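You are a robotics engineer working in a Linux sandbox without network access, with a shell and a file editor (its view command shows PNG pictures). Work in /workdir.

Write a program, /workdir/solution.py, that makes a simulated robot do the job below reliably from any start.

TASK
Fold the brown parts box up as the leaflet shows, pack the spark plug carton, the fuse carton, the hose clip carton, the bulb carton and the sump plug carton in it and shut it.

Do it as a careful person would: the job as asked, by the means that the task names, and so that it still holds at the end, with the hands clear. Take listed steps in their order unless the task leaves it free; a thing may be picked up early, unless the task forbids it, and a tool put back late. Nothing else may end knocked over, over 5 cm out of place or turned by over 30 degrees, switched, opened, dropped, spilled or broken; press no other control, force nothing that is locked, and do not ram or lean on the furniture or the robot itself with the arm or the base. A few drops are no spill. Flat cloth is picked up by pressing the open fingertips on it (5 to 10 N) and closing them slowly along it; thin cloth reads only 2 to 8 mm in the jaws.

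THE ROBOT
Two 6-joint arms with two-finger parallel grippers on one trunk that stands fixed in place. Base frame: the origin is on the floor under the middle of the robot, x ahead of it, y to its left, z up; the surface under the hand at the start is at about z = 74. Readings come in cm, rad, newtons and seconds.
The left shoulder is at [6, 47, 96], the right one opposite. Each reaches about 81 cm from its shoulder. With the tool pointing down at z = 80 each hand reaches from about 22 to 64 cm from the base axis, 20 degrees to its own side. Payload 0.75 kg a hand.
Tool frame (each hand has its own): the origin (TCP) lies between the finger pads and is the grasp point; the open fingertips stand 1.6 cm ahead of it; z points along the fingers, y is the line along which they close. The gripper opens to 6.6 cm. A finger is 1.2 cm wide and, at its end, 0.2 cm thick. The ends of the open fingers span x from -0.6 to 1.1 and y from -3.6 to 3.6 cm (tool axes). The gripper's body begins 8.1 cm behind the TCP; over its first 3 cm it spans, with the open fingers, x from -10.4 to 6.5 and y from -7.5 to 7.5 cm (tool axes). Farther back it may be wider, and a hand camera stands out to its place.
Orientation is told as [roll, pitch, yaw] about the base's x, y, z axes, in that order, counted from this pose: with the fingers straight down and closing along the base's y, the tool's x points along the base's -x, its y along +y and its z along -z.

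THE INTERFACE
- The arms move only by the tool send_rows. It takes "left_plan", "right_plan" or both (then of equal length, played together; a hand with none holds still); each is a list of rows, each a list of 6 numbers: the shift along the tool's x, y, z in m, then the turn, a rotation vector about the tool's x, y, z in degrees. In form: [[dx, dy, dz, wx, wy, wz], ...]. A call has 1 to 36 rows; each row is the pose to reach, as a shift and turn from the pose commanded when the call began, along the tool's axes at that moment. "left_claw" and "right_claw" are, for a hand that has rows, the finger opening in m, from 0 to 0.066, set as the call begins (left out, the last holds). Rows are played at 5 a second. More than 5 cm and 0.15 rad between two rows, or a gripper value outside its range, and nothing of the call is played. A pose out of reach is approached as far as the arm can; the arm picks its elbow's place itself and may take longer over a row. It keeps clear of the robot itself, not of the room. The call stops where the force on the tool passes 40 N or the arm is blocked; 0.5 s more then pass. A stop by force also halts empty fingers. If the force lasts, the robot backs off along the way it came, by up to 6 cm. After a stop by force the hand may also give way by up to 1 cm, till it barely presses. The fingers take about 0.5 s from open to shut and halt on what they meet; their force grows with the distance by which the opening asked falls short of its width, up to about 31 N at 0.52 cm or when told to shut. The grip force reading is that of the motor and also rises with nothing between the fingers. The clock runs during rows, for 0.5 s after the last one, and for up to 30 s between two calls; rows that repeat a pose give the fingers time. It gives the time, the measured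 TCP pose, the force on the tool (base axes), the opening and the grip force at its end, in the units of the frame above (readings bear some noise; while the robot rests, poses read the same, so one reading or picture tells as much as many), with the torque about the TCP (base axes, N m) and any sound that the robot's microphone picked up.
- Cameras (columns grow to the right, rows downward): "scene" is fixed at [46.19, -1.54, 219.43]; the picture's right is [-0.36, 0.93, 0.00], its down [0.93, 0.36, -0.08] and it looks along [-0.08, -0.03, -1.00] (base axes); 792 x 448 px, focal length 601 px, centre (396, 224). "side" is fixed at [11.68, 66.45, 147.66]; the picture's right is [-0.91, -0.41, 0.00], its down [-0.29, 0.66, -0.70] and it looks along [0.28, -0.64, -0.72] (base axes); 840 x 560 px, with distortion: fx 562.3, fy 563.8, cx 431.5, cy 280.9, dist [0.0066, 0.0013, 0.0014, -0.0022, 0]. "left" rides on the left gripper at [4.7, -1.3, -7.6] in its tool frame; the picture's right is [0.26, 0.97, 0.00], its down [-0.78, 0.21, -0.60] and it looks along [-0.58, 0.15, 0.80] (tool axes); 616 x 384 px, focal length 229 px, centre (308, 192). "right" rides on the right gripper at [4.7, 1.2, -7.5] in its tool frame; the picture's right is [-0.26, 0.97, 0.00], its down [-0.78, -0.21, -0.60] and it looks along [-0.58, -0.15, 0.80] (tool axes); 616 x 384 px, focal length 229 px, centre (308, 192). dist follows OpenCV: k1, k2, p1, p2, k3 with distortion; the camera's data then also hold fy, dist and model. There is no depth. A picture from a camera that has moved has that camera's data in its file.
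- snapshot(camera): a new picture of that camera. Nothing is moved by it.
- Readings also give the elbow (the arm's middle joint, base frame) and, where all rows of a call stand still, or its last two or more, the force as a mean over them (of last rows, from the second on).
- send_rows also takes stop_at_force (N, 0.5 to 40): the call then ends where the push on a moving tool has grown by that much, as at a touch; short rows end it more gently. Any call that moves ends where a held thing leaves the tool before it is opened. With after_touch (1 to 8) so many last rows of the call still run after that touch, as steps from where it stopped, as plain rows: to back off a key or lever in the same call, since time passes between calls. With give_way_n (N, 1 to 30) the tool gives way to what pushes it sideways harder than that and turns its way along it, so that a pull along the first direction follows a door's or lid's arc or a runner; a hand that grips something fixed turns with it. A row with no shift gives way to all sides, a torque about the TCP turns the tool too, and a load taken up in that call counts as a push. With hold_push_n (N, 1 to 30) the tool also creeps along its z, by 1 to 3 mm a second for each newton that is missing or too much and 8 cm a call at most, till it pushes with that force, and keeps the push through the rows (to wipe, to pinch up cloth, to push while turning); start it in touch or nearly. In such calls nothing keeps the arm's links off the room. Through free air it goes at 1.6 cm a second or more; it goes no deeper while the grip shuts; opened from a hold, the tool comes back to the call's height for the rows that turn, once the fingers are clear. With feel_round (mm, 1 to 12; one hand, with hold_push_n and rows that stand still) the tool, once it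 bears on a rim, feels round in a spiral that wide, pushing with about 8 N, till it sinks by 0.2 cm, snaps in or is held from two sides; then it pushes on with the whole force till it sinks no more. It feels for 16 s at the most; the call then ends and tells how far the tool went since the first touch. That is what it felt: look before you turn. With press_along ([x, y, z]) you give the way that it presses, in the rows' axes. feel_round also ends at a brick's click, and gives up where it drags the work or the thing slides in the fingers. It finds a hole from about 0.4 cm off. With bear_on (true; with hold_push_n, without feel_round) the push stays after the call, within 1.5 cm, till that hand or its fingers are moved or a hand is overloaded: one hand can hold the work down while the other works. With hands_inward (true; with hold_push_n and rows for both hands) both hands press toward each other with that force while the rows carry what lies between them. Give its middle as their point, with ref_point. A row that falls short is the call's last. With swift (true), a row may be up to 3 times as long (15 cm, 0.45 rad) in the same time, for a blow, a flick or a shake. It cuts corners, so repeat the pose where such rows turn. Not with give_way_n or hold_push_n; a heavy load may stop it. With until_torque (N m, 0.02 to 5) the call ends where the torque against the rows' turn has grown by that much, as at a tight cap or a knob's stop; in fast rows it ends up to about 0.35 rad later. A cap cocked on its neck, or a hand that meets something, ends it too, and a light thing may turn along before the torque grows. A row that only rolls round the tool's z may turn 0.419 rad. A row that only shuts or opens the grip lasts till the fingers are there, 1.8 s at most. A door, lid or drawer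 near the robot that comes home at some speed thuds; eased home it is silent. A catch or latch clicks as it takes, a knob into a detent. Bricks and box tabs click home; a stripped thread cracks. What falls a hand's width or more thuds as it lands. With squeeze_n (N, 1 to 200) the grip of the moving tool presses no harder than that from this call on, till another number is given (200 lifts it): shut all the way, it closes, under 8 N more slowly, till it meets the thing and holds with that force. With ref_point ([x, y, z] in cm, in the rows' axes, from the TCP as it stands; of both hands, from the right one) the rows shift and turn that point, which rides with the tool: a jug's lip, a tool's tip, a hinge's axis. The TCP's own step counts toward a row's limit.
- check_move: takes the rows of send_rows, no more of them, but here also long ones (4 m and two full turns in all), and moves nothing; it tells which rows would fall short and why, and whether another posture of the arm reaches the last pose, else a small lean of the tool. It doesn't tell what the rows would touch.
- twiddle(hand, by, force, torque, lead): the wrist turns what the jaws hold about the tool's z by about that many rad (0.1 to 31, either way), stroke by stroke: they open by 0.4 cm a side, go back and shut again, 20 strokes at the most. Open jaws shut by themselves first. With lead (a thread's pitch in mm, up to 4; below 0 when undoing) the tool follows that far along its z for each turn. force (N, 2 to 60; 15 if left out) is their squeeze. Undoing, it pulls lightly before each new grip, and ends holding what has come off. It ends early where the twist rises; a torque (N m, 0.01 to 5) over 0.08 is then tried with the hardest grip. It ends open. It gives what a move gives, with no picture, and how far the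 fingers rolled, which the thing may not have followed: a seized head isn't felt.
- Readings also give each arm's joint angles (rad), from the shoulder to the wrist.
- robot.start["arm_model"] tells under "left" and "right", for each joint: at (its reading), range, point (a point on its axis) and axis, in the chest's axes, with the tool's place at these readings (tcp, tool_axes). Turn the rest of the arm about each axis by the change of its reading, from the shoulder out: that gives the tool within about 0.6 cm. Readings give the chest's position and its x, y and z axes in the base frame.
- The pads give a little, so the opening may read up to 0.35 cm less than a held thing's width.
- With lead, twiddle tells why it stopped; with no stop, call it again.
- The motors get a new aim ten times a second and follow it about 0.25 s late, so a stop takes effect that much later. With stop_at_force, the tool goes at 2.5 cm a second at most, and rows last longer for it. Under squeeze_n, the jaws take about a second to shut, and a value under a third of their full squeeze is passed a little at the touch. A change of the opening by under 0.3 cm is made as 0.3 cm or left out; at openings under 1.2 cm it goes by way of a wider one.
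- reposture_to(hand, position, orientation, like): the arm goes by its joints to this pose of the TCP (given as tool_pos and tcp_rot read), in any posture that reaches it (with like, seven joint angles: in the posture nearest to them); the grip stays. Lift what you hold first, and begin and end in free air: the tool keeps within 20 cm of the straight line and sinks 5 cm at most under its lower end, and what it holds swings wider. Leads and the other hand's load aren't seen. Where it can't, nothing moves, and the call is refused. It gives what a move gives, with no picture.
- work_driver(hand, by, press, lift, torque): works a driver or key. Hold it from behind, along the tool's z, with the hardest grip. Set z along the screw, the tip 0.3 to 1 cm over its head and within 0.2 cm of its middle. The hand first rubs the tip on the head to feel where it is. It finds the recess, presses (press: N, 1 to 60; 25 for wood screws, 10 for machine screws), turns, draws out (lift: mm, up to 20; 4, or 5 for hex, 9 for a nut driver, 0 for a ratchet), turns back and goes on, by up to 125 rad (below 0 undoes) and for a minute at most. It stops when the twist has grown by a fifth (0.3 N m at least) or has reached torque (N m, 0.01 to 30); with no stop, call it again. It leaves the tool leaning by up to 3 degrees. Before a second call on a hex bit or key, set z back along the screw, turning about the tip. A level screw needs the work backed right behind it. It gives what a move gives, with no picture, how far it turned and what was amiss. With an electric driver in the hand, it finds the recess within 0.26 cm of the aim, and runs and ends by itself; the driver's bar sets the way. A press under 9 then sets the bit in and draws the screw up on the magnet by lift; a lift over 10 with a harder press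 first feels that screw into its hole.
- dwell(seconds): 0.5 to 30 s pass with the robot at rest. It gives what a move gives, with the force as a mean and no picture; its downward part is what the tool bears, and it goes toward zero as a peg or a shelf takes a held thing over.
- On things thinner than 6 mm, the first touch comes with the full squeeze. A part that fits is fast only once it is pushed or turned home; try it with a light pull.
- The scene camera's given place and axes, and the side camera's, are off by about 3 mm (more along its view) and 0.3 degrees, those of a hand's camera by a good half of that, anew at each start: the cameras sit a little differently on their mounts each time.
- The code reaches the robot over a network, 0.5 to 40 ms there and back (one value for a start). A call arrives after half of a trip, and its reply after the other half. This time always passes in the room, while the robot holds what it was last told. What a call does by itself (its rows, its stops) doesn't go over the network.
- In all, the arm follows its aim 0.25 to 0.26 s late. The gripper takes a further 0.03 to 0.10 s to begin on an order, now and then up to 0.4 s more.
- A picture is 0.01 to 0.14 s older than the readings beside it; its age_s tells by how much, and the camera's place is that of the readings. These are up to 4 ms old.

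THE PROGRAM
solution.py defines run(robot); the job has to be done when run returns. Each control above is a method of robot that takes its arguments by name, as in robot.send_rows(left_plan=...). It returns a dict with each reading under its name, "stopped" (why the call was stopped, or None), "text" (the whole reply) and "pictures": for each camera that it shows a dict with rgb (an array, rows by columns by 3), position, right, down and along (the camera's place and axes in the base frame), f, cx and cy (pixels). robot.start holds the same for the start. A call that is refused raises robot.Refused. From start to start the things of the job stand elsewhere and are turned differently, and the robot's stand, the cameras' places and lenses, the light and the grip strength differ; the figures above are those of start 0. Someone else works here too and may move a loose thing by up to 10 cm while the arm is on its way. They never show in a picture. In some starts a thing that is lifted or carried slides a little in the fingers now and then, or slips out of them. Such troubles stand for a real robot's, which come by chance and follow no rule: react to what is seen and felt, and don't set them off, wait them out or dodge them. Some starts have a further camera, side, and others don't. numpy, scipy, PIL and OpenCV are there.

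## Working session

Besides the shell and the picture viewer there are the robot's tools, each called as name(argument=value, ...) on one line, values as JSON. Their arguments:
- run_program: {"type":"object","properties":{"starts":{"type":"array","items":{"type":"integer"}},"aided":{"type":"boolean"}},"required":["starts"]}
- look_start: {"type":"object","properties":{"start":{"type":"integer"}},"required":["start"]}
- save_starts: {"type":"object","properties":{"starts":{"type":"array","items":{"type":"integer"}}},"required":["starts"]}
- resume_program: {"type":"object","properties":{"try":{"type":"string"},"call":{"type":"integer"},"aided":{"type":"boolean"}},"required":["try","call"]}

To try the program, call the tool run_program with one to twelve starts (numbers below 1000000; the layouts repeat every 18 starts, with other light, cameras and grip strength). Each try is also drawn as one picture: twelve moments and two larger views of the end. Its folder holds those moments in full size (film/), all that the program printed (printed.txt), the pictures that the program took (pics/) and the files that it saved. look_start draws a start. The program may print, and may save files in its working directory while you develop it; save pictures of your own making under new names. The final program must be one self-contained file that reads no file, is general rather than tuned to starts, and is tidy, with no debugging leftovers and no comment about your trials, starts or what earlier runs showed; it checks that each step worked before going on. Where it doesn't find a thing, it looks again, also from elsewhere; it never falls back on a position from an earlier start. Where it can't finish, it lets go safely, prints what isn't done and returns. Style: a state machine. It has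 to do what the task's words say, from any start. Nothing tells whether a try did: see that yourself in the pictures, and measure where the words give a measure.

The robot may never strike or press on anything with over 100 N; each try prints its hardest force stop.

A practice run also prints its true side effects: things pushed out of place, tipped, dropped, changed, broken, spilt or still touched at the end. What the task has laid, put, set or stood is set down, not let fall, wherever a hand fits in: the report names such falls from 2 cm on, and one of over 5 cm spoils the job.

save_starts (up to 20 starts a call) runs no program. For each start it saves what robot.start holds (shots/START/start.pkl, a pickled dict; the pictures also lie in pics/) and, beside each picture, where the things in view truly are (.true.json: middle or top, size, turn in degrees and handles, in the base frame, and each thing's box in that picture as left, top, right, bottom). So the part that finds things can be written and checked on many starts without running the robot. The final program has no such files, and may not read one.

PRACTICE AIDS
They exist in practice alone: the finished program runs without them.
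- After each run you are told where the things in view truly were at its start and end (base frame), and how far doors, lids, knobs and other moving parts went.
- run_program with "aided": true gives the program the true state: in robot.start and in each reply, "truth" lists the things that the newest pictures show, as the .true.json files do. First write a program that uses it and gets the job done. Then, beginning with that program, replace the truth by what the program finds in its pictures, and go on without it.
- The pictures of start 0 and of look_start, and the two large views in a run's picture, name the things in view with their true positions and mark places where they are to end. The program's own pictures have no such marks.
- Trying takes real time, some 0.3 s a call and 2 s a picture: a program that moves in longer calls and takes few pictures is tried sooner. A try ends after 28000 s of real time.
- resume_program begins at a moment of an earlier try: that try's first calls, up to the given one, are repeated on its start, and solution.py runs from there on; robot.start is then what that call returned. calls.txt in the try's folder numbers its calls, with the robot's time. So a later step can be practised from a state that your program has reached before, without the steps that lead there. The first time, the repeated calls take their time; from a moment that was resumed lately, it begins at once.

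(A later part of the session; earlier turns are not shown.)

```bash
cd /workdir; ls; ls dev src; wc -l src/*; cat src/a_geometry.py
```

```text
dev
pics
runs
shots
solution.py
src
start0
dev:
__pycache__
a.txt
b.txt
build.py
coll.py
core.py
devjob.py
dry.py
dry2.py
ed.py
foot.py
grip.py
job.py
kin.py
lay.py
lib0.py
lib1.py
mosaic.pkl
mosaic.py
old
ortho.py
ov0.png
ov1.png
overview.py
parts.py
show.py
side0.png
sol.py
t2.py
tr.sh
v.png
vis1.py
w.py
wrap.py

src:
a_geometry.py
b_vision.py
c_motion.py
d_workplace.py
e_cartons.py
f_folding.py
g_job.py
   87 src/a_geometry.py
  454 src/b_vision.py
  279 src/c_motion.py
  267 src/d_workplace.py
  205 src/e_cartons.py
  333 src/f_folding.py
  155 src/g_job.py
 1780 total
"""Fold the parts box, pack the five cartons and shut the lid.

Lengths are in cm, forces in N, hinge and tool angles in degrees, joint angles in rad.
"""
import copy
import math
import re
from collections import Counter, namedtuple
from enum import Enum
from functools import partial
from itertools import product

import cv2
import numpy as np
from scipy.optimize import least_squares
from scipy.spatial import cKDTree
from scipy.spatial.transform import Rotation

TABLE = 74.0
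HANDS = ('left', 'right')
X, Y, Z = np.eye(3)


class Trouble(Exception):
    """A step did not work out; it may be tried again."""


# ---------------------------------------------------------------- geometry

Pose = namedtuple('Pose', 'p R')


def vec(*values):
    return np.array(values, float)


def unit(v):
    return v / (np.linalg.norm(v, axis=-1, keepdims=True) + 1e-12)


def dot(a, b):
    return (a * b).sum(-1)


def cos(degrees):
    return math.cos(math.radians(degrees))


def sin(degrees):
    return math.sin(math.radians(degrees))


def wrap(rad):
    return (rad + math.pi) % (2 * math.pi) - math.pi


def rot(rotvec):
    """Rotation matrix of a rotation vector in rad."""
    return cv2.Rodrigues(np.asarray(rotvec, float))[0]


def rotvec(R):
    return Rotation.from_matrix(R).as_rotvec()


def turn_between(a, b):
    return math.acos(np.clip((np.trace(a.T @ b) - 1) / 2, -1, 1))


def frame(z, x):
    """Right-handed axes with the given z, and x as near to the given one as can be."""
    z = unit(z)
    x = unit(x - z * (z @ x))
    return np.column_stack([x, np.cross(z, x), z])


def lean(degrees, toward):
    """Direction of fingers that point down while the gripper's body leans toward a side."""
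    return -Z * cos(degrees) - unit(toward) * sin(degrees)


def grid(*spans, step):
    """Points that fill a block, given its (low, high) span along each axis."""
    axes = [np.linspace(low, high, int((high - low) / step) + 2) for low, high in spans]
    return np.stack(np.meshgrid(*axes), -1).reshape(-1, len(spans))
```

```bash
cd /workdir; cat src/c_motion.py
```

```text
# ---------------------------------------------------------------- the arms

OPEN = 6.6
FINGERTIP = vec(0.25, 0, 1.6)
FINGERTIP_CORNERS = np.array([(0.85, -OPEN / 2, 1.6), (0.85, OPEN / 2, 1.6)])
TOOL_DOWN = np.diag([-1.0, 1.0, -1.0])
LINKS = np.array([(0, 0, 0), (5.955, 0, 30), (0, 0, 30), (0, 0, 0), (0, 0, 0), (0, 0, 19.97)])
JOINT_RANGE = np.array([(-3.05, 3.05), (-1.81, 1.22), (0.04, 3.1), (-3.05, 3.05), (-1.83, 2.19), (-3.05, 3.05)])
STIFFNESS = vec(43, 265, 227, 30, 80, 20)  # N m / rad
SAG = vec(0, 0.00185, 0.0015, 0.01, 0.0035, 0)  # rad per N m of the arm's own weight
FRICTION = vec(0.0045, 0.002, 0.007, 0.003, 0.0025, 0.003)  # rad by which a joint trails its aim
FRICTION_GAIN = vec(0, 0.001, 0, 0, 0, 0)

Plan = namedtuple('Plan', 'arm rows claw push learn')


def gripper_points(gap):
    """Points on the gripper in its tool frame: rail, both cameras, wrist and fingers."""
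    blocks = (((-1.5, 2), (-7.5, 7.5), (-10, -7.2)), ((2, 6.8), (-2.6, 2.6), (-10, -7.2)),
              ((-11.2, -6.5), (-2.2, 2.2), (-13.3, -9)), ((-3, 3), (-3, 3), (-22, -10)))
    fingers = [(0.25 + across * min(0.6 + 0.32 * up, 2.7),
                side * (gap / 2 + 0.07 * up + outer * min(0.2 + 0.43 * up, 2.4)), 1.6 - up)
               for up in np.arange(0, 8.9, 0.55) for across in (-1, 0, 1) for side in (-1, 1) for outer in (0, 1)]
    return np.vstack([grid(*block, step=1.5) for block in blocks] + [fingers])


class Arm:
    """One arm: its kinematics, its calibration, and aims that make up for its soft joints."""

    def __init__(self, name, reply):
        self.name, self.side = name, 1 if name == 'left' else -1
        self.shoulder = vec(6, 47 * self.side, 96)
        self.joint_axes = np.array([-self.side * Z, Y, Y, -self.side * Z, Y, -self.side * Z])
        self.offset = np.zeros(6)  # true joint angles less the readings
        self.mount = np.zeros(6)  # shift and turn of the camera on the tool
        self.read(reply)
        self.restart()

    def read(self, reply):
        turn = Rotation.from_euler('xyz', reply[self.name + '_tcp_rot']).as_matrix()
        self.reading = Pose(vec(*reply[self.name + '_tool_pos']), turn @ TOOL_DOWN)
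        self.q = np.delete(reply[self.name + '_joint angles'], 2)
        implied = self.inverse(self.reading)
        if implied is not None and abs(implied - self.q).max() < 0.004:
            self.q = (self.q + implied) / 2
        self.force = vec(*reply[self.name + '_ft_force'])
        self.gap = reply[self.name + '_finger_gap']

    def restart(self):
        """Take the place where the arm stands as its aim, as the robot does after a stop."""
        self.wanted, self.goal = self.q, self.pose
        self.sent = self.q + self.lag(self.q, 0)
        self.bias, self.heading, self.push = np.zeros(6), np.zeros(6), np.zeros(3)

    def chain(self, q):
        """The tool's pose, and each joint's axis and a point on it."""
        p, R, axes, pivots = self.shoulder, np.eye(3), [], []
        for angle, axis, link in zip(q, self.joint_axes, LINKS):
            axes.append(R @ axis)
            pivots.append(p)
            R = R @ rot(axis * angle)
            p = p + R @ link
        return Pose(p, R), np.array(axes), np.array(pivots)

    def forward(self, q):
        return self.chain(q)[0]

    @property
    def pose(self):
        return self.forward(self.q + self.offset)

    def wrist(self, pose):
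        return pose.p - pose.R @ LINKS[5] - self.shoulder

    def inverse(self, pose):
        wrist, upper, lower = self.wrist(pose), np.linalg.norm(LINKS[1]), LINKS[2, 2]
        bend = (wrist @ wrist - upper ** 2 - lower ** 2) / (2 * upper * lower)
        if abs(bend) > 1:
            return None
        bend, crook = math.acos(bend), math.atan2(LINKS[1, 0], LINKS[1, 2])
        swing = math.atan2(wrist[1], wrist[0])
        tip = (math.atan2(math.hypot(*wrist[:2]), wrist[2]) - crook
               - math.atan2(lower * math.sin(bend), upper + lower * math.cos(bend)))
        M = (rot(Z * swing) @ rot(Y * (tip + bend + crook))).T @ pose.R
        return vec(swing, tip, bend + crook, math.atan2(M[1, 2], M[0, 2]), math.acos(np.clip(M[2, 2], -1, 1)),
                   math.atan2(M[2, 1], -M[2, 0])) * self.joint_axes.sum(1)

    def reaches(self, pose, margin=0.0):
        q = self.inverse(pose)
        return q is not None and (abs(q - self.offset - JOINT_RANGE.mean(1)) < np.ptp(JOINT_RANGE, 1) / 2 - margin).all()

    def solve(self, pose):
        """Joint readings at which the tool truly has a pose."""
        if not self.reaches(pose):
            raise Trouble(f'the {self.name} arm cannot reach {np.round(pose.p).tolist()}')
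        return self.inverse(pose) - self.offset

    def raised(self, pose, height):
        """A pose lifted by a height, and drawn toward the shoulder if it would be too far."""
        wrist = self.wrist(pose) + Z * height
        excess = max(0, math.hypot(*wrist[:2]) - math.sqrt(58 ** 2 - wrist[2] ** 2))
        return Pose(pose.p + Z * height - unit(wrist * [1, 1, 0]) * excess, pose.R)

    def lag(self, q, heading):
        """How far the joints stay behind their aims, by weight and by friction."""
        (p, R), axes, pivots = self.chain(q)
        load = np.zeros(6)
        for mass, centre, joints in ((1.2, pivots[2], 2), (0.9, pivots[3], 3), (0.9, p - R @ [1, 0, 12], 6)):
            load[:joints] += mass * 0.098 * np.cross(axes[:joints], centre - pivots[:joints])[:, 2]
        return SAG * load + heading * (FRICTION + FRICTION_GAIN * abs(load))

    def aim(self, q, push):
        """Joint aims that bring the arm to q and let its fingertips push with a force there."""
        self.heading = np.clip(self.heading + (q - self.wanted) / 0.002, -1, 1)
        self.wanted = q
        (p, R), axes, pivots = self.chain(q)
        torque = np.cross(axes, p + R @ FINGERTIP - pivots) @ push / 100
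        return q + self.lag(q, self.heading) + self.bias + torque / STIFFNESS

    def line(self, poses, step=1.0, turn=0.1, rest=0, claw=None, push=None, learn=False):
        """Plan straight moves through poses, so many cm and rad a row, then some rows of rest."""
        rows, a = [], self.goal
        for b in poses:
            count = math.ceil(max(1, np.linalg.norm(b.p - a.p) / step, turn_between(a.R, b.R) / turn))
            whole = rotvec(a.R.T @ b.R)
            for share in np.arange(1, count + 1) / count:
                rows.append(self.solve(Pose(a.p + (b.p - a.p) * share, a.R @ rot(whole * share))))
            a = b
        self.goal = a
        return Plan(self, rows + rows[-1:] * rest, claw, push, learn)

    def swing(self, pose, rest=0, claw=None):
        """Plan a move through free air in which all joints turn evenly."""
        way = self.solve(pose) - self.wanted
        poses = [self.forward(self.wanted + way * k / 8) for k in range(9)]
        count = math.ceil(8 * max(max(np.linalg.norm(a.p - b.p) / 3.5, turn_between(a.R, b.R) / 0.125, 0.1)
                                  for a, b in zip(poses, poses[1:])))
        self.goal, self.bias = pose, np.zeros(6)
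        rows = [self.wanted + way * min(1, k / count) for k in range(1, count + rest + 1)]
        return Plan(self, rows, claw, np.zeros(3), False)

    def camera(self, on_tool, q):
        """The camera's true pose, from its told pose in the tool frame and the joint readings."""
        p, R = self.forward(q + self.offset)
        return Pose(p + R @ (on_tool.p + self.mount[:3]), R @ rot(self.mount[3:]) @ on_tool.R)


class Rig:
    """Plays the arms' plans on the robot and takes its pictures."""

    def __init__(self, robot):
        self.robot = robot
        self.arms = [Arm(name, robot.start) for name in HANDS]
        self.scene_pose = None
        self.clicks = 0
        self.carrying = False

    def take(self, reply):
        for arm in self.arms:
            arm.read(reply)
        self.clicks += ''.join(re.findall(r'heard:.*', reply['text'])).count('click')
        return reply

    def dwell(self, seconds):
        self.take(self.robot.dwell(seconds=seconds))

    def reposture(self, arm, position):
        """Go to a place with the fingers down; afterwards the arm's aim is known exactly."""
        q = arm.inverse(Pose(position, TOOL_DOWN))
        self.take(self.robot.reposture_to(hand=arm.name, position=position.tolist(), orientation=[0, 0, 0],
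                                          like=np.insert(q, 2, 0).tolist()))
        arm.restart()
        arm.sent = q

    def play(self, *plans, **options):
        count = max(len(plan.rows) for plan in plans)
        before = {plan.arm: plan.arm.q for plan in plans}
        aims = []
        for arm, rows, _, push, _ in plans:
            change = 0 if push is None else push - arm.push
            aims.append([arm.sent] + [arm.aim(rows[min(k, len(rows) - 1)], arm.push + change * min(1, (k + 1) / min(count, 3)))
                                      for k in range(count)])
            arm.push = arm.push + change
        rows = self.subdivide(list(before), np.array(aims).swapaxes(0, 1))
        options.update({plan.arm.name + '_claw': plan.claw / 100 for plan in plans if plan.claw is not None})
        while rows:
            rows = rows[self.send(list(before), rows[:36], options):]
        for arm in (plan.arm for plan in plans if plan.learn):
            trailing = (abs(arm.q - before[arm]) > 0.004) & (abs(arm.heading) > 0.9)
            arm.bias += 0.8 * (arm.wanted - arm.q) * trailing

    @staticmethod
    def subdivide(arms, aims):
        """Rows of joint aims, with rows put in where a step is longer than the robot takes."""
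        rows = []
        for a, b in zip(aims, aims[1:]):
            for count in range(1, 40):
                between = [a + (b - a) * k / count for k in range(count + 1)]
                poses = [[arm.forward(row[k]) for row in between] for k, arm in enumerate(arms)]
                if all(np.linalg.norm(m.p - n.p) < 4.5 and turn_between(m.R, n.R) < 0.14
                       for each in poses for m, n in zip(each, each[1:])):
                    break
            rows += between[1:]
        return rows

    def send(self, arms, rows, options):
        """Send rows of joint aims as one call; tell how many of them are done with."""
        plans = {}
        for k, arm in enumerate(arms):
            p, R = arm.forward(arm.sent)
            plans[arm.name + '_plan'] = [[*(R.T @ (pose.p - p) / 100).tolist(), *np.degrees(rotvec(R.T @ pose.R)).tolist()]
                                         for pose in (arm.forward(row[k]) for row in rows)]
        reply = self.take(self.robot.send_rows(**plans, **options))
        for k, arm in enumerate(arms):
            arm.sent = rows[-1][k]
        if not reply['stopped']:
            return len(rows)
        lost_hold = 'left the tool' in reply['text']
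        if self.carrying or not lost_hold:
            for arm in self.arms:
                arm.restart()
            raise Trouble(reply['stopped'])
        aims = np.array([arm.sent for arm in self.arms])
        for arm in self.arms:
            arm.sent = arm.q + arm.lag(arm.q, 0)
        done = int(re.search(r'in row (\d+)', reply['text'])[1])
        aims[[self.arms.index(arm) for arm in arms]] = rows[min(done, len(rows)) - 1]
        self.send(self.arms, self.subdivide(self.arms, np.array([[arm.sent for arm in self.arms], aims]))[:36], {})
        return done

    def settle(self, arm, tolerance):
        """Shift the aims until the arm's readings meet its goal."""
        for _ in range(3):
            if np.linalg.norm(arm.pose.p - arm.goal.p) < tolerance:
                return
            short = arm.wanted - arm.q
            behind = short * arm.heading > 0
            beyond = ~behind & (abs(short) > 0.0012)
            arm.bias += short * (behind + 0.7 * beyond)
            arm.heading = np.where(beyond, np.sign(short), arm.heading)
            self.play(Plan(arm, [arm.wanted] * 2, None, None, False))

    def hand_picture(self, arm):
        picture = Picture(self.robot.snapshot(camera=arm.name)['pictures'][arm.name])
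        (p, R), (eye, axes) = arm.reading, picture.pose
        picture.on_tool = Pose(R.T @ (eye - p), R.T @ axes)
        picture.pose = arm.camera(picture.on_tool, arm.q)
        picture.slack = (0.5, 1.2) if np.linalg.norm(arm.push) > 3 else (0.15, 0.4)
        return picture

    def scene_picture(self):
        return Picture(self.robot.snapshot(camera='scene')['pictures']['scene'], self.scene_pose, (0.03, 0.03))

    def calibrate(self, sightings):
        """Fit joint offsets and camera mounts to each arm's sightings of the blank.

        Gives the shift and the turn about the origin's vertical by which the blank was misplaced.
        """
        def errors(values):
            shift, turn = vec(*values[24:26], 0), rot(Z * values[26])
            parts = [values / np.concatenate([np.repeat([0.03, 0.2, 0.004], [6, 3, 3])] * 2 + [[0.7, 0.7, 0.007]])]
            for arm, own, (views, tips) in zip(self.arms, values[:24].reshape(2, 12), sightings):
                arm.offset, arm.mount = own[:6], own[6:]
                for q, picture in views:
                    p, R = arm.camera(picture.on_tool, q)
                    parts += [(p - turn @ picture.pose.p - shift) / 0.08, rotvec(R @ (turn @ picture.pose.R).T) / 0.004]
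                lens = copy.copy(picture)
                lens.pose = Pose(picture.on_tool.p + own[6:9], rot(own[9:]) @ picture.on_tool.R)
                parts.append((lens.project(FINGERTIP_CORNERS) - tips).ravel() / 0.8)
            return np.concatenate(parts)

        values = least_squares(errors, np.zeros(27), loss='soft_l1', f_scale=2, x_scale='jac').x
        if np.median(abs(errors(values))) > 1.5:
            raise Trouble('the hand cameras disagree about the blank')
        for arm in self.arms:
            arm.goal = arm.forward(arm.wanted + arm.offset)
        return vec(*values[24:26], 0), values[26]
```

```bash
cd /workdir; cat src/f_folding.py
```

```text
# ---------------------------------------------------------------- folding

# A flat panel as a fingertip meets it: a point on its hinge, the way out to its edge and how far
# that is, the tool's x, the opening and the tool's lean, and the push that makes the edge stick.
Edge = namedtuple('Edge', 'root out length x gap tilt push')
FRONT_CHAIN = ('front', 'top', 'inner')
FINGER_UNDER = 0.55  # height at which a fingertip slides under a lifted edge


def bearing(degrees):
    """Direction across the box, from the lid's way up and over toward the front."""
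    return vec(0, cos(degrees), sin(degrees))


class Folding(CartonHandling):
    """The folds. Card springs back, so each one is bent well past square and held for a while."""

    SET_TIME = 9

    def edge_tip(self, edge, radius, height, tilt=None, aside=0):
        """The pose with the outer fingertip at a distance from the hinge and at a height."""
        fingers = -unit(Z + edge.out * math.tan(math.radians(tilt or edge.tilt)) + Y * math.tan(math.radians(aside)))
        return self.tool(edge.root + edge.out * radius + Z * height + Y * aside / 11, fingers, edge.x, edge.out, edge.gap)

    def pry(self, arm, edge, lift, push, curl=0.0):
        """Start a flat panel by friction: push a fingertip against its cut edge and rise with it.

        Gives the edge with its root at the height at which the fingertip met the table.
        """
        holder, length, out = self.other(arm), edge.length, edge.out
        self.reach(arm, self.edge_tip(edge, length + 0.9, 1.2), 7, edge.gap)
        self.go(arm, [self.edge_tip(edge, length + 0.7, -0.25)], -2 * Z, step=0.5, rest=2)
        edge = edge._replace(root=edge.root + Z * (arm.pose.p[2] - arm.goal.p[2] - 0.25))
        self.go(arm, [self.edge_tip(edge, length + 0.1, -0.1)], -3 * out - 2 * Z, step=0.3, rest=1)

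        def press(poses, angle, force, upward, **how):
            force = -(out * cos(angle) + Z * sin(angle)) * force + (Z * cos(angle) - out * sin(angle)) * upward
            self.play(self.plan(arm, poses, force, **how),
                      self.plan(holder, [holder.goal], -force * [0.6, 0.6, 0] - 27 * Z))

        def on_arc(angle, loose=0.0):
            radius = length * cos(curl * angle / 2)
            return self.edge_tip(edge, radius * cos(angle) + loose, radius * sin(angle))

        press([self.edge_tip(edge, length, -0.1)], 0, push, -2, rest=2)
        for start, end, step in ((0, 10, 0.16), (10, 22, 0.16), (22, lift, 0.4)):
            press([on_arc((start + end) / 2), on_arc(end)], 0.8 * end, push * (1 - start / 90), 2,
                  step=step, rest=3 * (end == lift))
        press([on_arc(lift, 0.3)], 0, 0, 0, rest=1)
        self.go(arm, [self.edge_tip(edge, length + 1, length * sin(lift))], step=1.5)
        return edge

    def start_panel(self, arm, edge, hinges, lift, gap_needed, curl=0.0):
        """Pry until the panel's edge stays clear of the table by a gap, harder each time."""
        for extra in (0, 2, 3.5):
            felt = self.pry(arm, edge, lift, edge.push + extra, curl)
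            self.look({hinge: (0, 45) for hinge in hinges}, arm)
            R, t = self.box.frames()
            last = list(PANELS).index(hinges[-1])
            if (R[last] @ (edge.root + edge.out * edge.length) + t[last])[2] > TABLE + gap_needed:
                return felt
        raise Trouble(f'the {hinges[-1]} does not come up')

    # ---- sides and ears

    def ear_grip(self, side, angle, back=0.0):
        """The grip on a front ear's root that stays the same while its side is raised to an angle."""
        fingers = lean(38, -Y)
        bend = math.degrees(math.atan(cos(angle) * cos(38) / sin(38)))
        up, inward = vec(side * cos(angle), 0, sin(angle)), vec(-side * sin(angle), 0, cos(angle))
        along, face = -Y * cos(bend) + inward * sin(bend), inward * cos(bend) + Y * sin(bend)
        point = vec(side * 10.17, -7.09, CARD / 2) + 3.7 * up + 1.6 * along - fingers * back
        return self.tool(point, fingers, np.cross(fingers, face), depth=1.2)

    def raise_side(self, side):
        """Lift the front ear, take hold of it and carry the side up by it."""
        arm, ear = self.front, sided('front ear', side)
        edge = Edge(vec(side * 12.6, -7.09, 0), -Y, 5.99, X, 4.6, 12, 6)
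        ground = self.start_panel(arm, edge, [ear], 46, 0.9).root[2]

        def under(y, height):
            return self.tool((side * 13.87, y, ground + height), lean(38, -Y), X, -Y, 4.6)

        self.go(arm, [under(-15, 3), under(-14.2, FINGER_UNDER)], claw=4.6, step=1.5, rest=1, learn=True)
        self.go(arm, [under(-12, FINGER_UNDER - 0.1), under(-10.9, FINGER_UNDER)], step=0.5)
        self.go(arm, [self.ear_grip(side, 0, 1.3)], claw=1.6, step=0.4, rest=1)
        self.go(arm, [self.ear_grip(side, 0)], step=0.4, rest=1)
        self.pinch(arm, ear)
        for start, end, force in ((0, 15, 3), (15, 35, 4.5), (35, 60, 4.5), (60, 85, 3), (85, 108, 1)):
            way = unit(self.box.axes.T @ (self.ear_grip(side, end + 1).p - self.ear_grip(side, end - 1).p))
            self.go(arm, [self.ear_grip(side, angle) for angle in np.linspace(start, end, 5)[1:]], force * way, step=0.5)
        self.dwell(4)
        self.relax(arm)
        self.go(arm, [self.ear_grip(side, 90)], claw=OPEN, rest=1)
        self.box.angle[sided('back ear', side)] = -27  # it has trailed on the table

    def crease_side(self, side, top):
        """With the open fingers astride a raised side, press it over to an angle with the outer one."""
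        arm, x = self.front, self.box.axes.T @ self.ear_grip(side, 90).R[:, 0]

        def outside(angle):
            point = (side * (10.17 + 3.9 * cos(angle) + 0.15 * sin(angle)), -2.5, 0.3 + 3.9 * sin(angle) - 0.15 * cos(angle))
            return self.tool(point, lean(38, -Y), x, side * X)

        self.go(arm, [self.tool((side * 13.8, -2.5, 3.4), lean(38, -Y), x, side * X)], claw=OPEN)
        for start, end, force in ((75, 90, 2), (90, 125, 3), (125, top, 10)):
            self.go(arm, [outside(angle) for angle in np.linspace(start, end, 4)[1:]],
                    force * vec(-side * sin(end), 0, cos(end)), step=0.5, rest=1)
        self.dwell(self.SET_TIME)
        self.go(arm, [outside(top - 10)], NO_PUSH)
        self.go(arm, [outside(angle) for angle in np.arange(top - 20, 65, -10)])
        self.rise(arm, 8)
        self.look({sided('side', side): (0, 120), sided('front ear', side): (-35, 55)}, arm)

    def turn_front_ear(self, side, top):
        """Grip an upright ear from above and swing it in about its hinge."""
        arm, ear = self.front, sided('front ear', side)
        wall = self.box.angle[sided('side', side)]

        def grip(angle):
            along = vec(-side * sin(angle), -cos(angle), 0)
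            return self.tool(vec(side * (10.17 + 4 * cos(wall)), -7.09, 3.2) + 4.7 * along, -Z, -side * along)

        first = max(self.box.angle[ear], -14)
        self.reach(arm, grip(first), 6, 6.2 if first < 50 else 3, 0.2)
        self.pinch(arm, ear)
        self.go(arm, [grip(angle) for angle in (*np.arange(first + 10, top, 10), top)], step=0.8, turn=0.11, rest=1)
        self.dwell(self.SET_TIME)
        self.go(arm, [grip(angle) for angle in (*np.arange(top - 10, 90, -10), 88)], step=0.8, turn=0.11, rest=1)
        self.go(arm, [arm.goal], claw=2, rest=2)
        self.rise(arm, 7)
        self.look({ear: (0, 130)}, arm)

    def sweep_back_ear(self, side, top):
        """Push a back ear round with the closed fingers."""
        arm = self.rear

        def behind(angle, clear=0.0):
            along, inward = vec(-side * sin(angle), cos(angle), 0), vec(-side * cos(angle), -sin(angle), 0)
            point = vec(side * 10.17, 7.09, 2.1) + 4.6 * along - inward * (0.7 + clear)
            return self.tool(point, lean(35, Y - 0.4 * side * X))

        first = self.box.angle[sided('back ear', side)] - 25
        self.reach(arm, behind(first - 5, 1.3), 7, 0, 0.4)
        self.go(arm, [behind(angle) for angle in (*np.arange(first, top, 15), top)],
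                vec(-side * cos(top), -sin(top), 0), rest=1)
        self.dwell(self.SET_TIME)
        self.go(arm, [behind(angle) for angle in np.arange(top - 10, 55, -15)], NO_PUSH)
        self.rise(arm, 8)
        self.look({sided('back ear', side): (0, 130)}, arm)

    # ---- the rolled front wall

    @staticmethod
    def on_inner_wall(folds, along, off=0.0, x=5.6):
        """A point on the inner wall, given the angles of front wall, wall top and inner wall."""
        front, top, inner = 180 - np.cumsum(folds)
        return (vec(x, -7.42, CARD / 2) + 5.3 * bearing(front) + 0.68 * bearing(top)
                + along * bearing(inner) + off * bearing(inner + 90))

    def inner_grip(self, folds, back=0.0):
        return self.tool(self.on_inner_wall(folds, 2.9 + back), lean(90 - sum(folds), -Y), depth=1.2)

    def inner_grips(self, start, end, count=3):
        return [self.inner_grip(folds) for folds in np.linspace(start, end, count + 1)[1:]]

    def raise_front(self):
        """Lift the inner wall's edge, take hold of it, stand the front wall up and crease the inner wall."""
        arm = self.front
        edge = Edge(vec(0, -7.42, 0), -Y, 11.15, X, 4.6, 12, 6)
        ground = self.start_panel(arm, edge, ['front', 'inner'], 36, 0.9, curl=0.85).root[2]

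        def under(point):
            return self.tool(point, lean(45, -Y), X, -Y, 4.6)

        self.swing(arm, under((5.6, -20.5, 4)), claw=4.6)
        self.go(arm, [under((5.6, -19.5, ground + FINGER_UNDER))], rest=1, learn=True)
        self.go(arm, [under((5.6, -17.6, ground + FINGER_UNDER - 0.1)), under(self.on_inner_wall((14, 5, 5), 3.7, 0.3))],
                1.5 * Y, step=0.5)
        taken, upright, bent, over, rest = (32, 7, 6), (87, 6, 5), (55, 8, 35), (27, 10, 83), (42, 6, 47)
        self.go(arm, [self.inner_grip(taken, 1.2)], claw=1.6, step=0.5, rest=1)
        self.go(arm, [self.inner_grip(taken)], NO_PUSH, step=0.4, rest=1)
        self.pinch(arm, 'inner wall')
        self.go(arm, self.inner_grips(taken, upright, 5), 2 * Y, step=0.7)
        self.dwell(4)
        self.go(arm, self.inner_grips(upright, bent) + self.inner_grips(bent, over), -2 * Z, step=0.4)
        self.dwell(5)
        self.go(arm, self.inner_grips(over, rest), NO_PUSH)
        self.go(arm, [self.inner_grip(rest, 1), self.inner_grip(rest, 5)], claw=4)
        self.box.angle.update(zip(FRONT_CHAIN, rest))
        self.look({'front': (15, 80), 'inner': (0, 90)})

    def astride_front(self, folds, shift=0.0):
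        """Pose and opening with one finger on the inner wall and the other low on the front wall."""
        upright = folds if folds[0] >= 86 else (86, 14, 56)
        foot = vec(5.6, -7.42, CARD / 2) + 2.7 * bearing(180 - upright[0]) + 0.15 * bearing(270 - upright[0])
        span = self.on_inner_wall(upright, 3, 0.15) - foot
        tilt, gap = np.clip(math.degrees(math.atan2(span[2], span[1])), 0, 60), np.linalg.norm(span)
        return self.tool(self.on_inner_wall(folds, 3, 0.15) + shift, lean(tilt, -Y), X, Y, gap), gap

    def roll_front(self):
        """Close the fingers astride the front wall, so that the inner wall curls down over the ears."""
        arm, rest = self.front, (42, 6, 47)
        approach = [self.astride_front(rest, shift)[0] for shift in (vec(0, -7, 6), vec(0, -6, 1), -3 * Y)]
        self.go(arm, approach, claw=self.astride_front(rest)[1], step=2, rest=1)
        self.go(arm, [self.astride_front(folds)[0] for folds in (rest, (58, 8, 49), (72, 11, 52), (86, 14, 56))],
                vec(0, 1.5, -2), step=0.7)
        for folds in ((88, 15, 70), (88, 16, 85), (88, 18, 100), (88, 22, 115), (88, 35, 120), (88, 48, 120), (89, 60, 119)):
            pose, gap = self.astride_front(folds)
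            self.go(arm, [pose], -3 * Z * (folds[2] < 110), claw=gap, step=0.5, turn=0.06, rest=1)
            if arm.force[2] > 22:
                raise Trouble('the inner wall jams')

    def latch_front(self):
        """Squeeze the rolled wall, let the rear hand take over its foot, and press the tabs home."""
        front, rear = self.front, self.rear
        clamp = self.tool((5.4, -7.05, 1.8), lean(22, X))
        self.go(front, [self.tool((5.4, -7.05, 2.5), -Z), clamp], NO_PUSH, claw=1.6, rest=1)
        self.go(front, [clamp], claw=0, rest=4)
        if not 0.5 < front.gap < 1.6:
            raise Trouble('the inner wall is not between the fingers')
        self.box.angle.update(zip(FRONT_CHAIN, (90, 80, 100)))

        def foot(y, z):
            return self.tool((-3.3, y, z), lean(40, Y))

        self.relax(rear)
        self.go(rear, [self.tool((0, 2.5, 1.5), lean(30, Y)), foot(0, 1.5), foot(-5, 1.0)], step=1.5, rest=1, learn=True)
        self.go(rear, [foot(-6.4, 0.65)], -4 * Y, step=0.3, rest=2)
        self.go(rear, [foot(-6.4, 0.4)], vec(0, -5, -14), step=0.3, rest=2)
        self.go(front, [clamp], claw=2.2, rest=2)
        self.draw_back(front, 7)
        self.go(front, [self.on_wall_top(-7.5, 8), self.on_wall_top(-6, 7)], claw=0, step=2, rest=1, learn=True)
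        self.press_wall_top(24)
        self.dwell(8)
        self.relax(rear)
        self.draw_back(rear, 6)
        self.rise(rear, 5)

    def on_wall_top(self, y, z, x=4.5):
        return self.tool((x, y, z), lean(52, -Y))

    def press_wall_top(self, force, x=4.5):
        self.go(self.front, [self.on_wall_top(-6, 5.5, x)], -5 * Z, step=0.3, rest=1)
        for share in (0.6, 1):
            self.go(self.front, [self.on_wall_top(-6, 5.35, x)], -force * share * Z, rest=3)

    # ---- wings, flap and lid

    def crease_lid_panel(self, hinge, edge, top, aside, last_tilt):
        """Slide the outer fingertip under a pried wing or flap and carry it over to an angle."""
        arm, length = self.rear, edge.length

        def outside(angle):
            radius = length - 1.1
            return self.edge_tip(edge, radius * cos(angle) + 0.15 * sin(angle), radius * sin(angle) + 0.15 * (1 - cos(angle)),
                                 np.interp(angle, (90, 160), (edge.tilt, last_tilt)), np.interp(angle, (60, 110), (0, aside)))

        self.go(arm, [self.edge_tip(edge, length + 0.9, 1.2)], claw=edge.gap, step=1.5, learn=True)
        self.go(arm, [self.edge_tip(edge, length + 0.5, 0.25)], step=0.5, rest=1)
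        self.go(arm, [self.edge_tip(edge, length - 0.3, 0.2), outside(24), outside(40), outside(60)], -3 * edge.out, step=0.5)
        for start, end in ((60, top - 45), (top - 45, top)):
            self.go(arm, [outside(angle) for angle in np.linspace(start, end, 4)[1:]],
                    4 * (Z * cos(end) - edge.out * sin(end)), step=0.65, rest=int(end == top))
        self.dwell(self.SET_TIME)
        self.go(arm, [outside(angle) for angle in np.arange(top - 15, 0.6 * top - 25, -15)], NO_PUSH, step=0.9)
        self.rise(arm, 6)
        self.look({hinge: (0, 125)}, arm)

    def behind_lid(self, back, lid=0.0, along=10.5, off=0.0):
        """The pose with the closed fingertips on the lid's outer face, at these two folds."""
        point = (vec(0, 7.42, CARD / 2) + 5.27 * bearing(back) + along * bearing(back + lid)
                 + (0.15 + off) * bearing(back + lid - 90))
        return self.tool(point, lean(np.interp(back + lid, (10, 40, 120, 180), (35, 45, 45, 25)), Y))

    def lift_lid(self):
        """Lift the lid by its flap, so that it stays far enough up for a finger to get under."""
        arm, flap = self.rear, self.box.angle['flap']

        def grip(back, out=0.0):
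            direction = bearing(max(flap, 100) + 0.6 * back if back else flap + 8)
            return self.tool(vec(0, 7.42, CARD / 2) + 19.07 * bearing(back) + (2.4 + out) * direction, -direction, depth=1.2)

        self.reach(arm, grip(0, 1), 5, 4, 0.3)
        self.go(arm, [grip(0)])
        self.pinch(arm, 'flap')
        self.go(arm, [grip(back) for back in (9, 18, 27, 37)], Z, step=1.2, rest=1)
        self.dwell(4)
        self.go(arm, [grip(24), grip(11)], NO_PUSH, step=1.5)
        self.go(arm, [grip(11), grip(11, 5)], claw=4, step=1.5)

    def raise_back(self):
        """Get the closed fingers under the lifted lid and stand the back wall up."""
        arm, behind = self.rear, self.behind_lid
        self.swing(arm, behind(22, 0, 22), claw=0)
        self.go(arm, [behind(4, 0, 16.5)], step=2.5, learn=True)
        self.go(arm, [behind(1, 0, 15.5)], rest=1)
        self.go(arm, [behind(1.3, 0, 13.4), behind(10, 0, 11.5), *map(behind, (20, 35, 50, 65, 80, 90)), behind(90, 14)],
                -Y, step=1.2, rest=1)
        self.dwell(self.SET_TIME)
        self.go(arm, [*map(behind, (85, 70, 55, 40)), behind(25, 0, 17)], NO_PUSH, step=2)
        self.rise(arm, 10)

    def on_flap(self, lid, flap, along=3.0):
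        point = vec(0, 7.42, 5.42) + 13.8 * bearing(90 + lid) + along * bearing(90 + lid + flap) + 0.3 * bearing(lid + flap)
        return self.tool(point, lean(58, -Y))

    def close_lid(self):
        """Sweep the lid over; the front hand steadies the box, then bends the flap in past the wall."""
        front, rear, behind = self.front, self.rear, self.behind_lid
        self.reach(front, self.on_wall_top(-6, 7, 0), 4, 0, 0.4)
        self.press_wall_top(16, 0)
        self.reach(rear, behind(self.box.angle['back'] - 26, 0, 17), 8, 0, 0.5)
        self.go(rear, [behind(back) for back in (25, 40, 55, 70, 80, 88) if back > self.box.angle['back'] - 25], -Y, step=1.5)
        self.go(rear, [behind(90, lid) for lid in (10, 20, 30, 40, 50)], -2 * Z)
        self.box.angle.update(back=90, lid=50)
        self.relax(front)
        self.draw_back(front, 3)
        self.go(front, [self.on_flap(50, 50)], step=2)
        self.go(front, [self.on_flap(50, 84), self.on_flap(50, 106)], Y, step=0.6)
        self.play(self.plan(rear, [behind(90, lid) for lid in (58, 66, 74)], -2.5 * Z, step=0.5, rest=1),
                  self.plan(front, [self.on_flap(58, 108), self.on_flap(66, 108, 2.7), self.on_flap(74, 108, 2.3)], step=0.5))
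        self.go(rear, [behind(90, 80)], step=0.4, rest=1)
        self.relax(front)
        self.draw_back(front, 3.5)
        self.go(rear, [behind(90, 90)], step=0.4, rest=1)
        self.go(rear, [rear.goal], vec(0, -1, -7), rest=3)
        self.dwell(self.SET_TIME)
        self.relax(rear)
        self.go(rear, [behind(90, 90, off=12)], rest=2)
        self.box.angle.update(back=90, lid=90, flap=90)
```

```bash
cd /workdir; cat src/d_workplace.py
```

```text
# ---------------------------------------------------------------- moving about the bench

NO_PUSH = np.zeros(3)
PLATFORM_EDGE, PLATFORM_TOP = 18.0, 83.3  # the robot's own deck overhangs the bench
# Where the box is worked on, with y toward the front arm's side, and where hands come low around it.
Place = namedtuple('Place', 'x y room')
FOLDING_PLACE = Place(40.3, 4.0, (((-19, 19), (-24, 26)), ((-3.5, 10), (-34, 0)), ((-4.5, 4.5), (0, 38))))
PACKING_PLACE = Place(35.5, 2.5, (((-4.5, 4.5), (0, 43)),))
ROOM_FOR_BLANK = (((-17.5, 17.5), (-15.5, 27)), ((-12, 12), (-21, 33.5)))
# Offset from the blank's middle, lean away from the arm, lean across, and roll, for the left hand.
CALIBRATION_VIEWS = (((-3, 10, 15), 0.3, 0, 0), ((2, 8, 10), 0.5, 0.4, 70), ((-6, 6, 10), 0, -0.4, -70),
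                     ((-3, 2, 10), 0.6, -0.3, -20), ((-2, 6, 9), 0.7, -0.6, 60), ((-4, 14, 11), 0, 0.3, 30))


class Workplace(Rig):
    """Knows where things are, and moves the hands in the box frame.

    The front arm is the one on the front wall's side, the rear arm the one on the lid's.
    """

    def __init__(self, robot):
        super().__init__(robot)
        self.box = self.bench = self.leaflet = None
        self.cartons = [Carton(name) for name in CARTONS]
        self.packed = []

    @property
    def front(self):
        return self.arms[self.box.mirror < 0]

    @property
    def rear(self):
        return self.arms[self.box.mirror > 0]

    def other(self, arm):
        return self.arms[arm is self.arms[0]]

    def tool(self, point, fingers, x=X, finger=None, gap=OPEN, depth=1.6):
        """The pose that brings to a point the middle between the fingers, or the finger on one side."""
        axes = self.box.axes
        R = frame(axes @ fingers, axes @ x)
        y = 0 if finger is None else gap / 2 * np.sign(R[:, 1] @ axes @ finger)
        return Pose(self.box.world(point) - R @ [FINGERTIP[0], y, depth], R)

    def plan(self, arm, poses, push=None, **how):
        return arm.line(poses, push=None if push is None else self.box.axes @ push, **how)

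    def go(self, arm, poses, push=None, **how):
        self.play(self.plan(arm, poses, push, **how))

    def swing(self, arm, pose, **how):
        self.play(arm.swing(pose, **how))

    def rise(self, arm, height, **how):
        self.go(arm, [arm.raised(arm.goal, height)], step=2.5, **how)

    def draw_back(self, arm, distance, **how):
        self.go(arm, [Pose(arm.goal.p - arm.goal.R[:, 2] * distance, arm.goal.R)], step=2.5, **how)

    def relax(self, arm):
        self.go(arm, [arm.goal], NO_PUSH, rest=2)

    def reach(self, arm, pose, above, claw, tolerance=0.15):
        """Come down on a pose from above and settle there."""
        self.swing(arm, arm.raised(pose, above), claw=claw)
        self.go(arm, [pose], step=2, rest=1, learn=True)
        self.settle(arm, tolerance)

    def pinch(self, arm, what):
        self.go(arm, [arm.goal], claw=0, rest=4)
        if not 0.08 < arm.gap < 0.6:
            raise Trouble(f'the fingers missed the {what}')

    def stand_by(self, arm, x=X):
        """Wait above the arm's own end of the flat blank."""
        y = -18 if arm is self.front else 27
        self.swing(arm, self.tool((0, y, 11), lean(22, y * Y), x))

    def hold_down(self, arm, y, tilt=30):
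        """Press on the middle line of the box with closed fingers, so that it stays put."""
        self.stand_by(self.other(arm))
        fingers = lean(tilt, -Y if arm is self.front else Y)
        self.reach(arm, self.tool((0, y, 1.5), fingers), 8, 0, 0.3)
        self.go(arm, [self.tool((0, y, 0.4), fingers)], step=0.3, rest=1)
        self.go(arm, [arm.goal], -22 * Z, rest=2)

    def let_go(self, arm, height=9):
        self.relax(arm)
        self.rise(arm, height)

    def stow(self, *arms):
        """Take hands out over the bench's ends, where they hide nothing."""
        for arm in arms:
            if arm.goal.p[2] < TABLE + 22:
                self.rise(arm, TABLE + 22 - arm.goal.p[2])
        self.play(*(arm.swing(Pose(vec(20, 66 * arm.side, 104), TOOL_DOWN), claw=OPEN) for arm in arms))

    def obstacles(self, but=None):
        others = [each.points() for each in self.cartons if each is not but]
        return cKDTree(np.vstack([self.box.surface()] + others))

    def crowding(self, arm, pose, gap, obstacles):
        """By how much the gripper comes too near to anything, at a pose and on the way down to it."""
        poses = [arm.raised(pose, height) for height in (3, 7)] + [pose]
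        if not all(arm.reaches(each, 0.06) for each in poses):
            return math.inf
        shape = np.tile(gripper_points(gap), (len(poses), 1))
        points = np.vstack([each.p + gripper_points(gap) @ each.R.T for each in poses])
        (x, _, z), up = points.T, FINGERTIP[2] - shape[:, 2]
        on_leaflet = self.leaflet[map_index(points + X * (1.5 - 0.8 * (z - TABLE))[:, None])]
        distance = np.min([obstacles.query(points, distance_upper_bound=2)[0],
                           np.hypot((x - PLATFORM_EDGE).clip(0), (z - PLATFORM_TOP).clip(0)) - 0.3,
                           np.linalg.norm((points - arm.shoulder)[:, :2], axis=1) - 11,
                           np.where(up > 2, z - TABLE - 0.6, 2), np.where(on_leaflet, -1, 2)], 0)
        return np.max(0.35 + 0.07 * up.clip(0, 10) - distance)

    def pressing(self, arm, tracks, obstacles):
        """Poses in which the closed fingertips press along the first of some tracks that they can."""
        for points, tilt, swing in product(tracks, (22, 32, 10, 42, 50), (0, 30, -30, 60, -60, 90, -90)):
            R = frame(lean(tilt, rot(Z * math.radians(swing)) @ (arm.shoulder - points[0]) * [1, 1, 0]), -X)
            poses = [Pose(point - R @ FINGERTIP, R) for point in points]
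            if all(self.crowding(arm, Pose(p + 0.3 * Z, R), 0, obstacles) < 0.1 and arm.inverse(Pose(p, R))[4] > 0.35
                   for p, _ in (poses[0], poses[len(poses) // 2], poses[-1])):
                return poses
        raise Trouble(f'the {arm.name} hand cannot press at {np.round(tracks[0][0]).tolist()}')

    # ---- seeing

    def overviews(self):
        """Pictures of the bench: from the fixed cameras, then from the hands, which must be stowed."""
        yield self.scene_picture()
        if 'side' in self.robot.start['pictures']:
            yield Picture(self.robot.snapshot(camera='side')['pictures']['side'])
        for arm in self.arms:
            for x, y in ((32, 40), (50, 36), (38, 14)):
                pose = Pose(vec(x, y * arm.side, TABLE), frame(lean(20, arm.side * Y), -X))
                self.swing(arm, arm.raised(pose, 24), claw=OPEN, rest=2)
                yield self.hand_picture(arm)
            self.stow(arm)

    def find_blank(self):
        self.bench, self.leaflet = bench_maps(self.scene_picture())
        for picture in self.overviews():
            box = Box(vec(FOLDING_PLACE.x, 0, TABLE), math.pi)
            if box.search(picture, np.radians(np.arange(0, 360, 3))):
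                self.box = Box(box.centre, box.yaw)
                if self.box.fit([picture], shift=(2, 4)) > 0.5:
                    return
        raise Trouble('the blank is not to be seen')

    def sight_blank(self, arm):
        """Locate the hand's camera against the blank from several poses, and its fingertips."""
        views, pictures = [], []
        for offset, away, across, roll in CALIBRATION_VIEWS:
            point = self.box.centre + vec(*offset) * [1, arm.side, 1]
            out = unit((point - arm.shoulder) * [1, 1, 0])
            axes = frame(-Z + out * away + np.cross(Z, out) * across * arm.side,
                         rot(Z * math.radians(roll * arm.side)) @ -out)
            self.swing(arm, arm.raised(Pose(point, axes), 0), claw=OPEN, rest=2)
            picture = self.hand_picture(arm)
            pictures.append(picture)
            expected = picture.project(arm.pose.p + FINGERTIP_CORNERS @ arm.pose.R.T)
            picture.slack = (2, 8)
            if self.box.fit([picture], shift=(1e-3, 1e-3), reaches=(40, 30, 20, 12, 8, 5, 4, 3, 3)) > 0.45:
                views.append((arm.q, picture))
        self.stow(arm)
        if len(views) < 4:
            raise Trouble(f'the {arm.name} camera does not find the blank')
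        return views, fingertip_pixels(pictures, expected)

    def calibrate_on_blank(self):
        shift, turn = self.calibrate([self.sight_blank(arm) for arm in self.arms])
        self.box.centre, self.box.yaw = rot(Z * turn) @ self.box.centre + shift, self.box.yaw + turn
        scene = self.scene_picture()
        scene.slack = (0.35, 0.3)
        if self.box.fit([scene], shift=(1e-3, 1e-3), reaches=(8, 6, 4, 3, 3)) < 0.5:
            raise Trouble('the blank has been moved')
        self.scene_pose = scene.pose

    def find_cartons(self):
        """Locate every carton that is not packed yet; the hands must be stowed."""
        missing = [carton for carton in self.cartons if carton not in self.packed]
        for picture in self.overviews():
            missing = [carton for carton in missing if not carton.search(picture, self.bench)]
            if not missing:
                return self.stow_all()
        raise Trouble(f'the {missing[0].name} carton is not to be seen')

    def stow_all(self, but=None):
        out = [arm for arm in self.arms if arm is not but and abs(arm.goal.p[1]) < 62]
        if out:
            self.stow(*out)

    def look(self, ranges=None, viewer=None):
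        """Update the box's pose, and the angles of the hinges named with the range each may be in.

        If an angle stays in doubt, the viewer, a free hand, looks again from higher up.
        """
        ranges, pictures = ranges or {}, []
        for again in (False, True):
            if again:
                self.rise(viewer, 7, claw=OPEN, rest=1)
            pictures += [self.hand_picture(arm) for arm in self.arms if abs(arm.goal.p[1]) < 45]
            pictures.append(self.scene_picture())
            if self.box.fit(pictures, ignore=ranges) < 0.3:
                self.find_box_again(pictures, ranges)
            lead = min([self.box.scan(pictures, hinge, *span) for hinge, span in ranges.items()], default=99)
            self.box.fit(pictures, loose=ranges, reaches=(5, 4, 3))
            if lead > 5 or viewer is None:
                break
        return self.box.angle

    def find_box_again(self, pictures, ranges):
        for picture in pictures[::-1]:
            box = copy.deepcopy(self.box)
            if (box.search(picture, box.yaw + np.radians(np.arange(-45, 46, 3)))
                    and box.fit(pictures, ignore=ranges, shift=(2, 5)) > 0.3):
                self.box = box
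                return
        raise Trouble('the box is not to be seen')

    # ---- shifting the box

    def placed(self, place, share=1.0):
        """A copy of the box that has come a share of the way to a place, square to the robot."""
        box = copy.deepcopy(self.box)
        box.centre = box.centre + share * (vec(place.x, place.y * box.mirror, TABLE) - box.centre)
        box.yaw += share * wrap(math.pi * (box.mirror > 0) - box.yaw)
        return box

    def is_at(self, place):
        goal = self.placed(place)
        miss = abs(goal.centre - self.box.centre)
        return miss[0] < 0.9 and miss[1] < 2 and abs(goal.yaw - self.box.yaw) < 0.05

    def drag_box(self, place):
        """Press a fingertip of each hand on the card and slide it to a place."""
        boxes = [self.placed(place, share) for share in np.linspace(0, 1, 13)]
        obstacles = self.obstacles()
        paths = {arm: self.pressing(arm, [[box.world((0, y, 0.4)) for box in boxes] for y in choices], obstacles)
                 for arm, choices in ((self.front, (-15, -10, -3)), (self.rear, (24, 17, 10)))}
        for arm, path in paths.items():
            self.swing(arm, arm.raised(path[0], 10), claw=0)
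        self.look()
        if np.linalg.norm(self.box.centre - boxes[0].centre) > 1.5:
            return
        self.play(*(arm.line([arm.raised(path[0], 1)], step=2, rest=1, learn=True) for arm, path in paths.items()))
        self.play(*(arm.line(path[:1], step=0.3, rest=2, push=-8 * Z) for arm, path in paths.items()))
        ways = {arm: (path[-1].p - path[0].p) / max(0.7, np.linalg.norm(path[-1].p - path[0].p))
                for arm, path in paths.items()}
        self.play(*(arm.line(path[1:] + [Pose(path[-1].p + 0.3 * ways[arm], path[-1].R)], step=2, rest=1,
                             push=5 * ways[arm] - 11 * Z) for arm, path in paths.items()))
        self.box = boxes[-1]
        self.play(*(arm.line([arm.goal], rest=2, push=NO_PUSH) for arm in paths))
        self.play(*(arm.line([arm.raised(arm.goal, 11)], step=2.5) for arm in paths))
        self.look()

    def room_needed(self, place):
        """Map of where the blank slides on its way to a place, and where the hands come low there."""
        needed = np.zeros(MAP_POINTS.shape[:2], bool)
        for share in np.linspace(0, 1, 9):
            local = self.placed(place, share).local(MAP_POINTS)
            for (x0, x1), (y0, y1) in ROOM_FOR_BLANK + place.room * int(share):
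                needed |= (local[..., 0] > x0) & (local[..., 0] < x1) & (local[..., 1] > y0) & (local[..., 1] < y1)
        return needed
```

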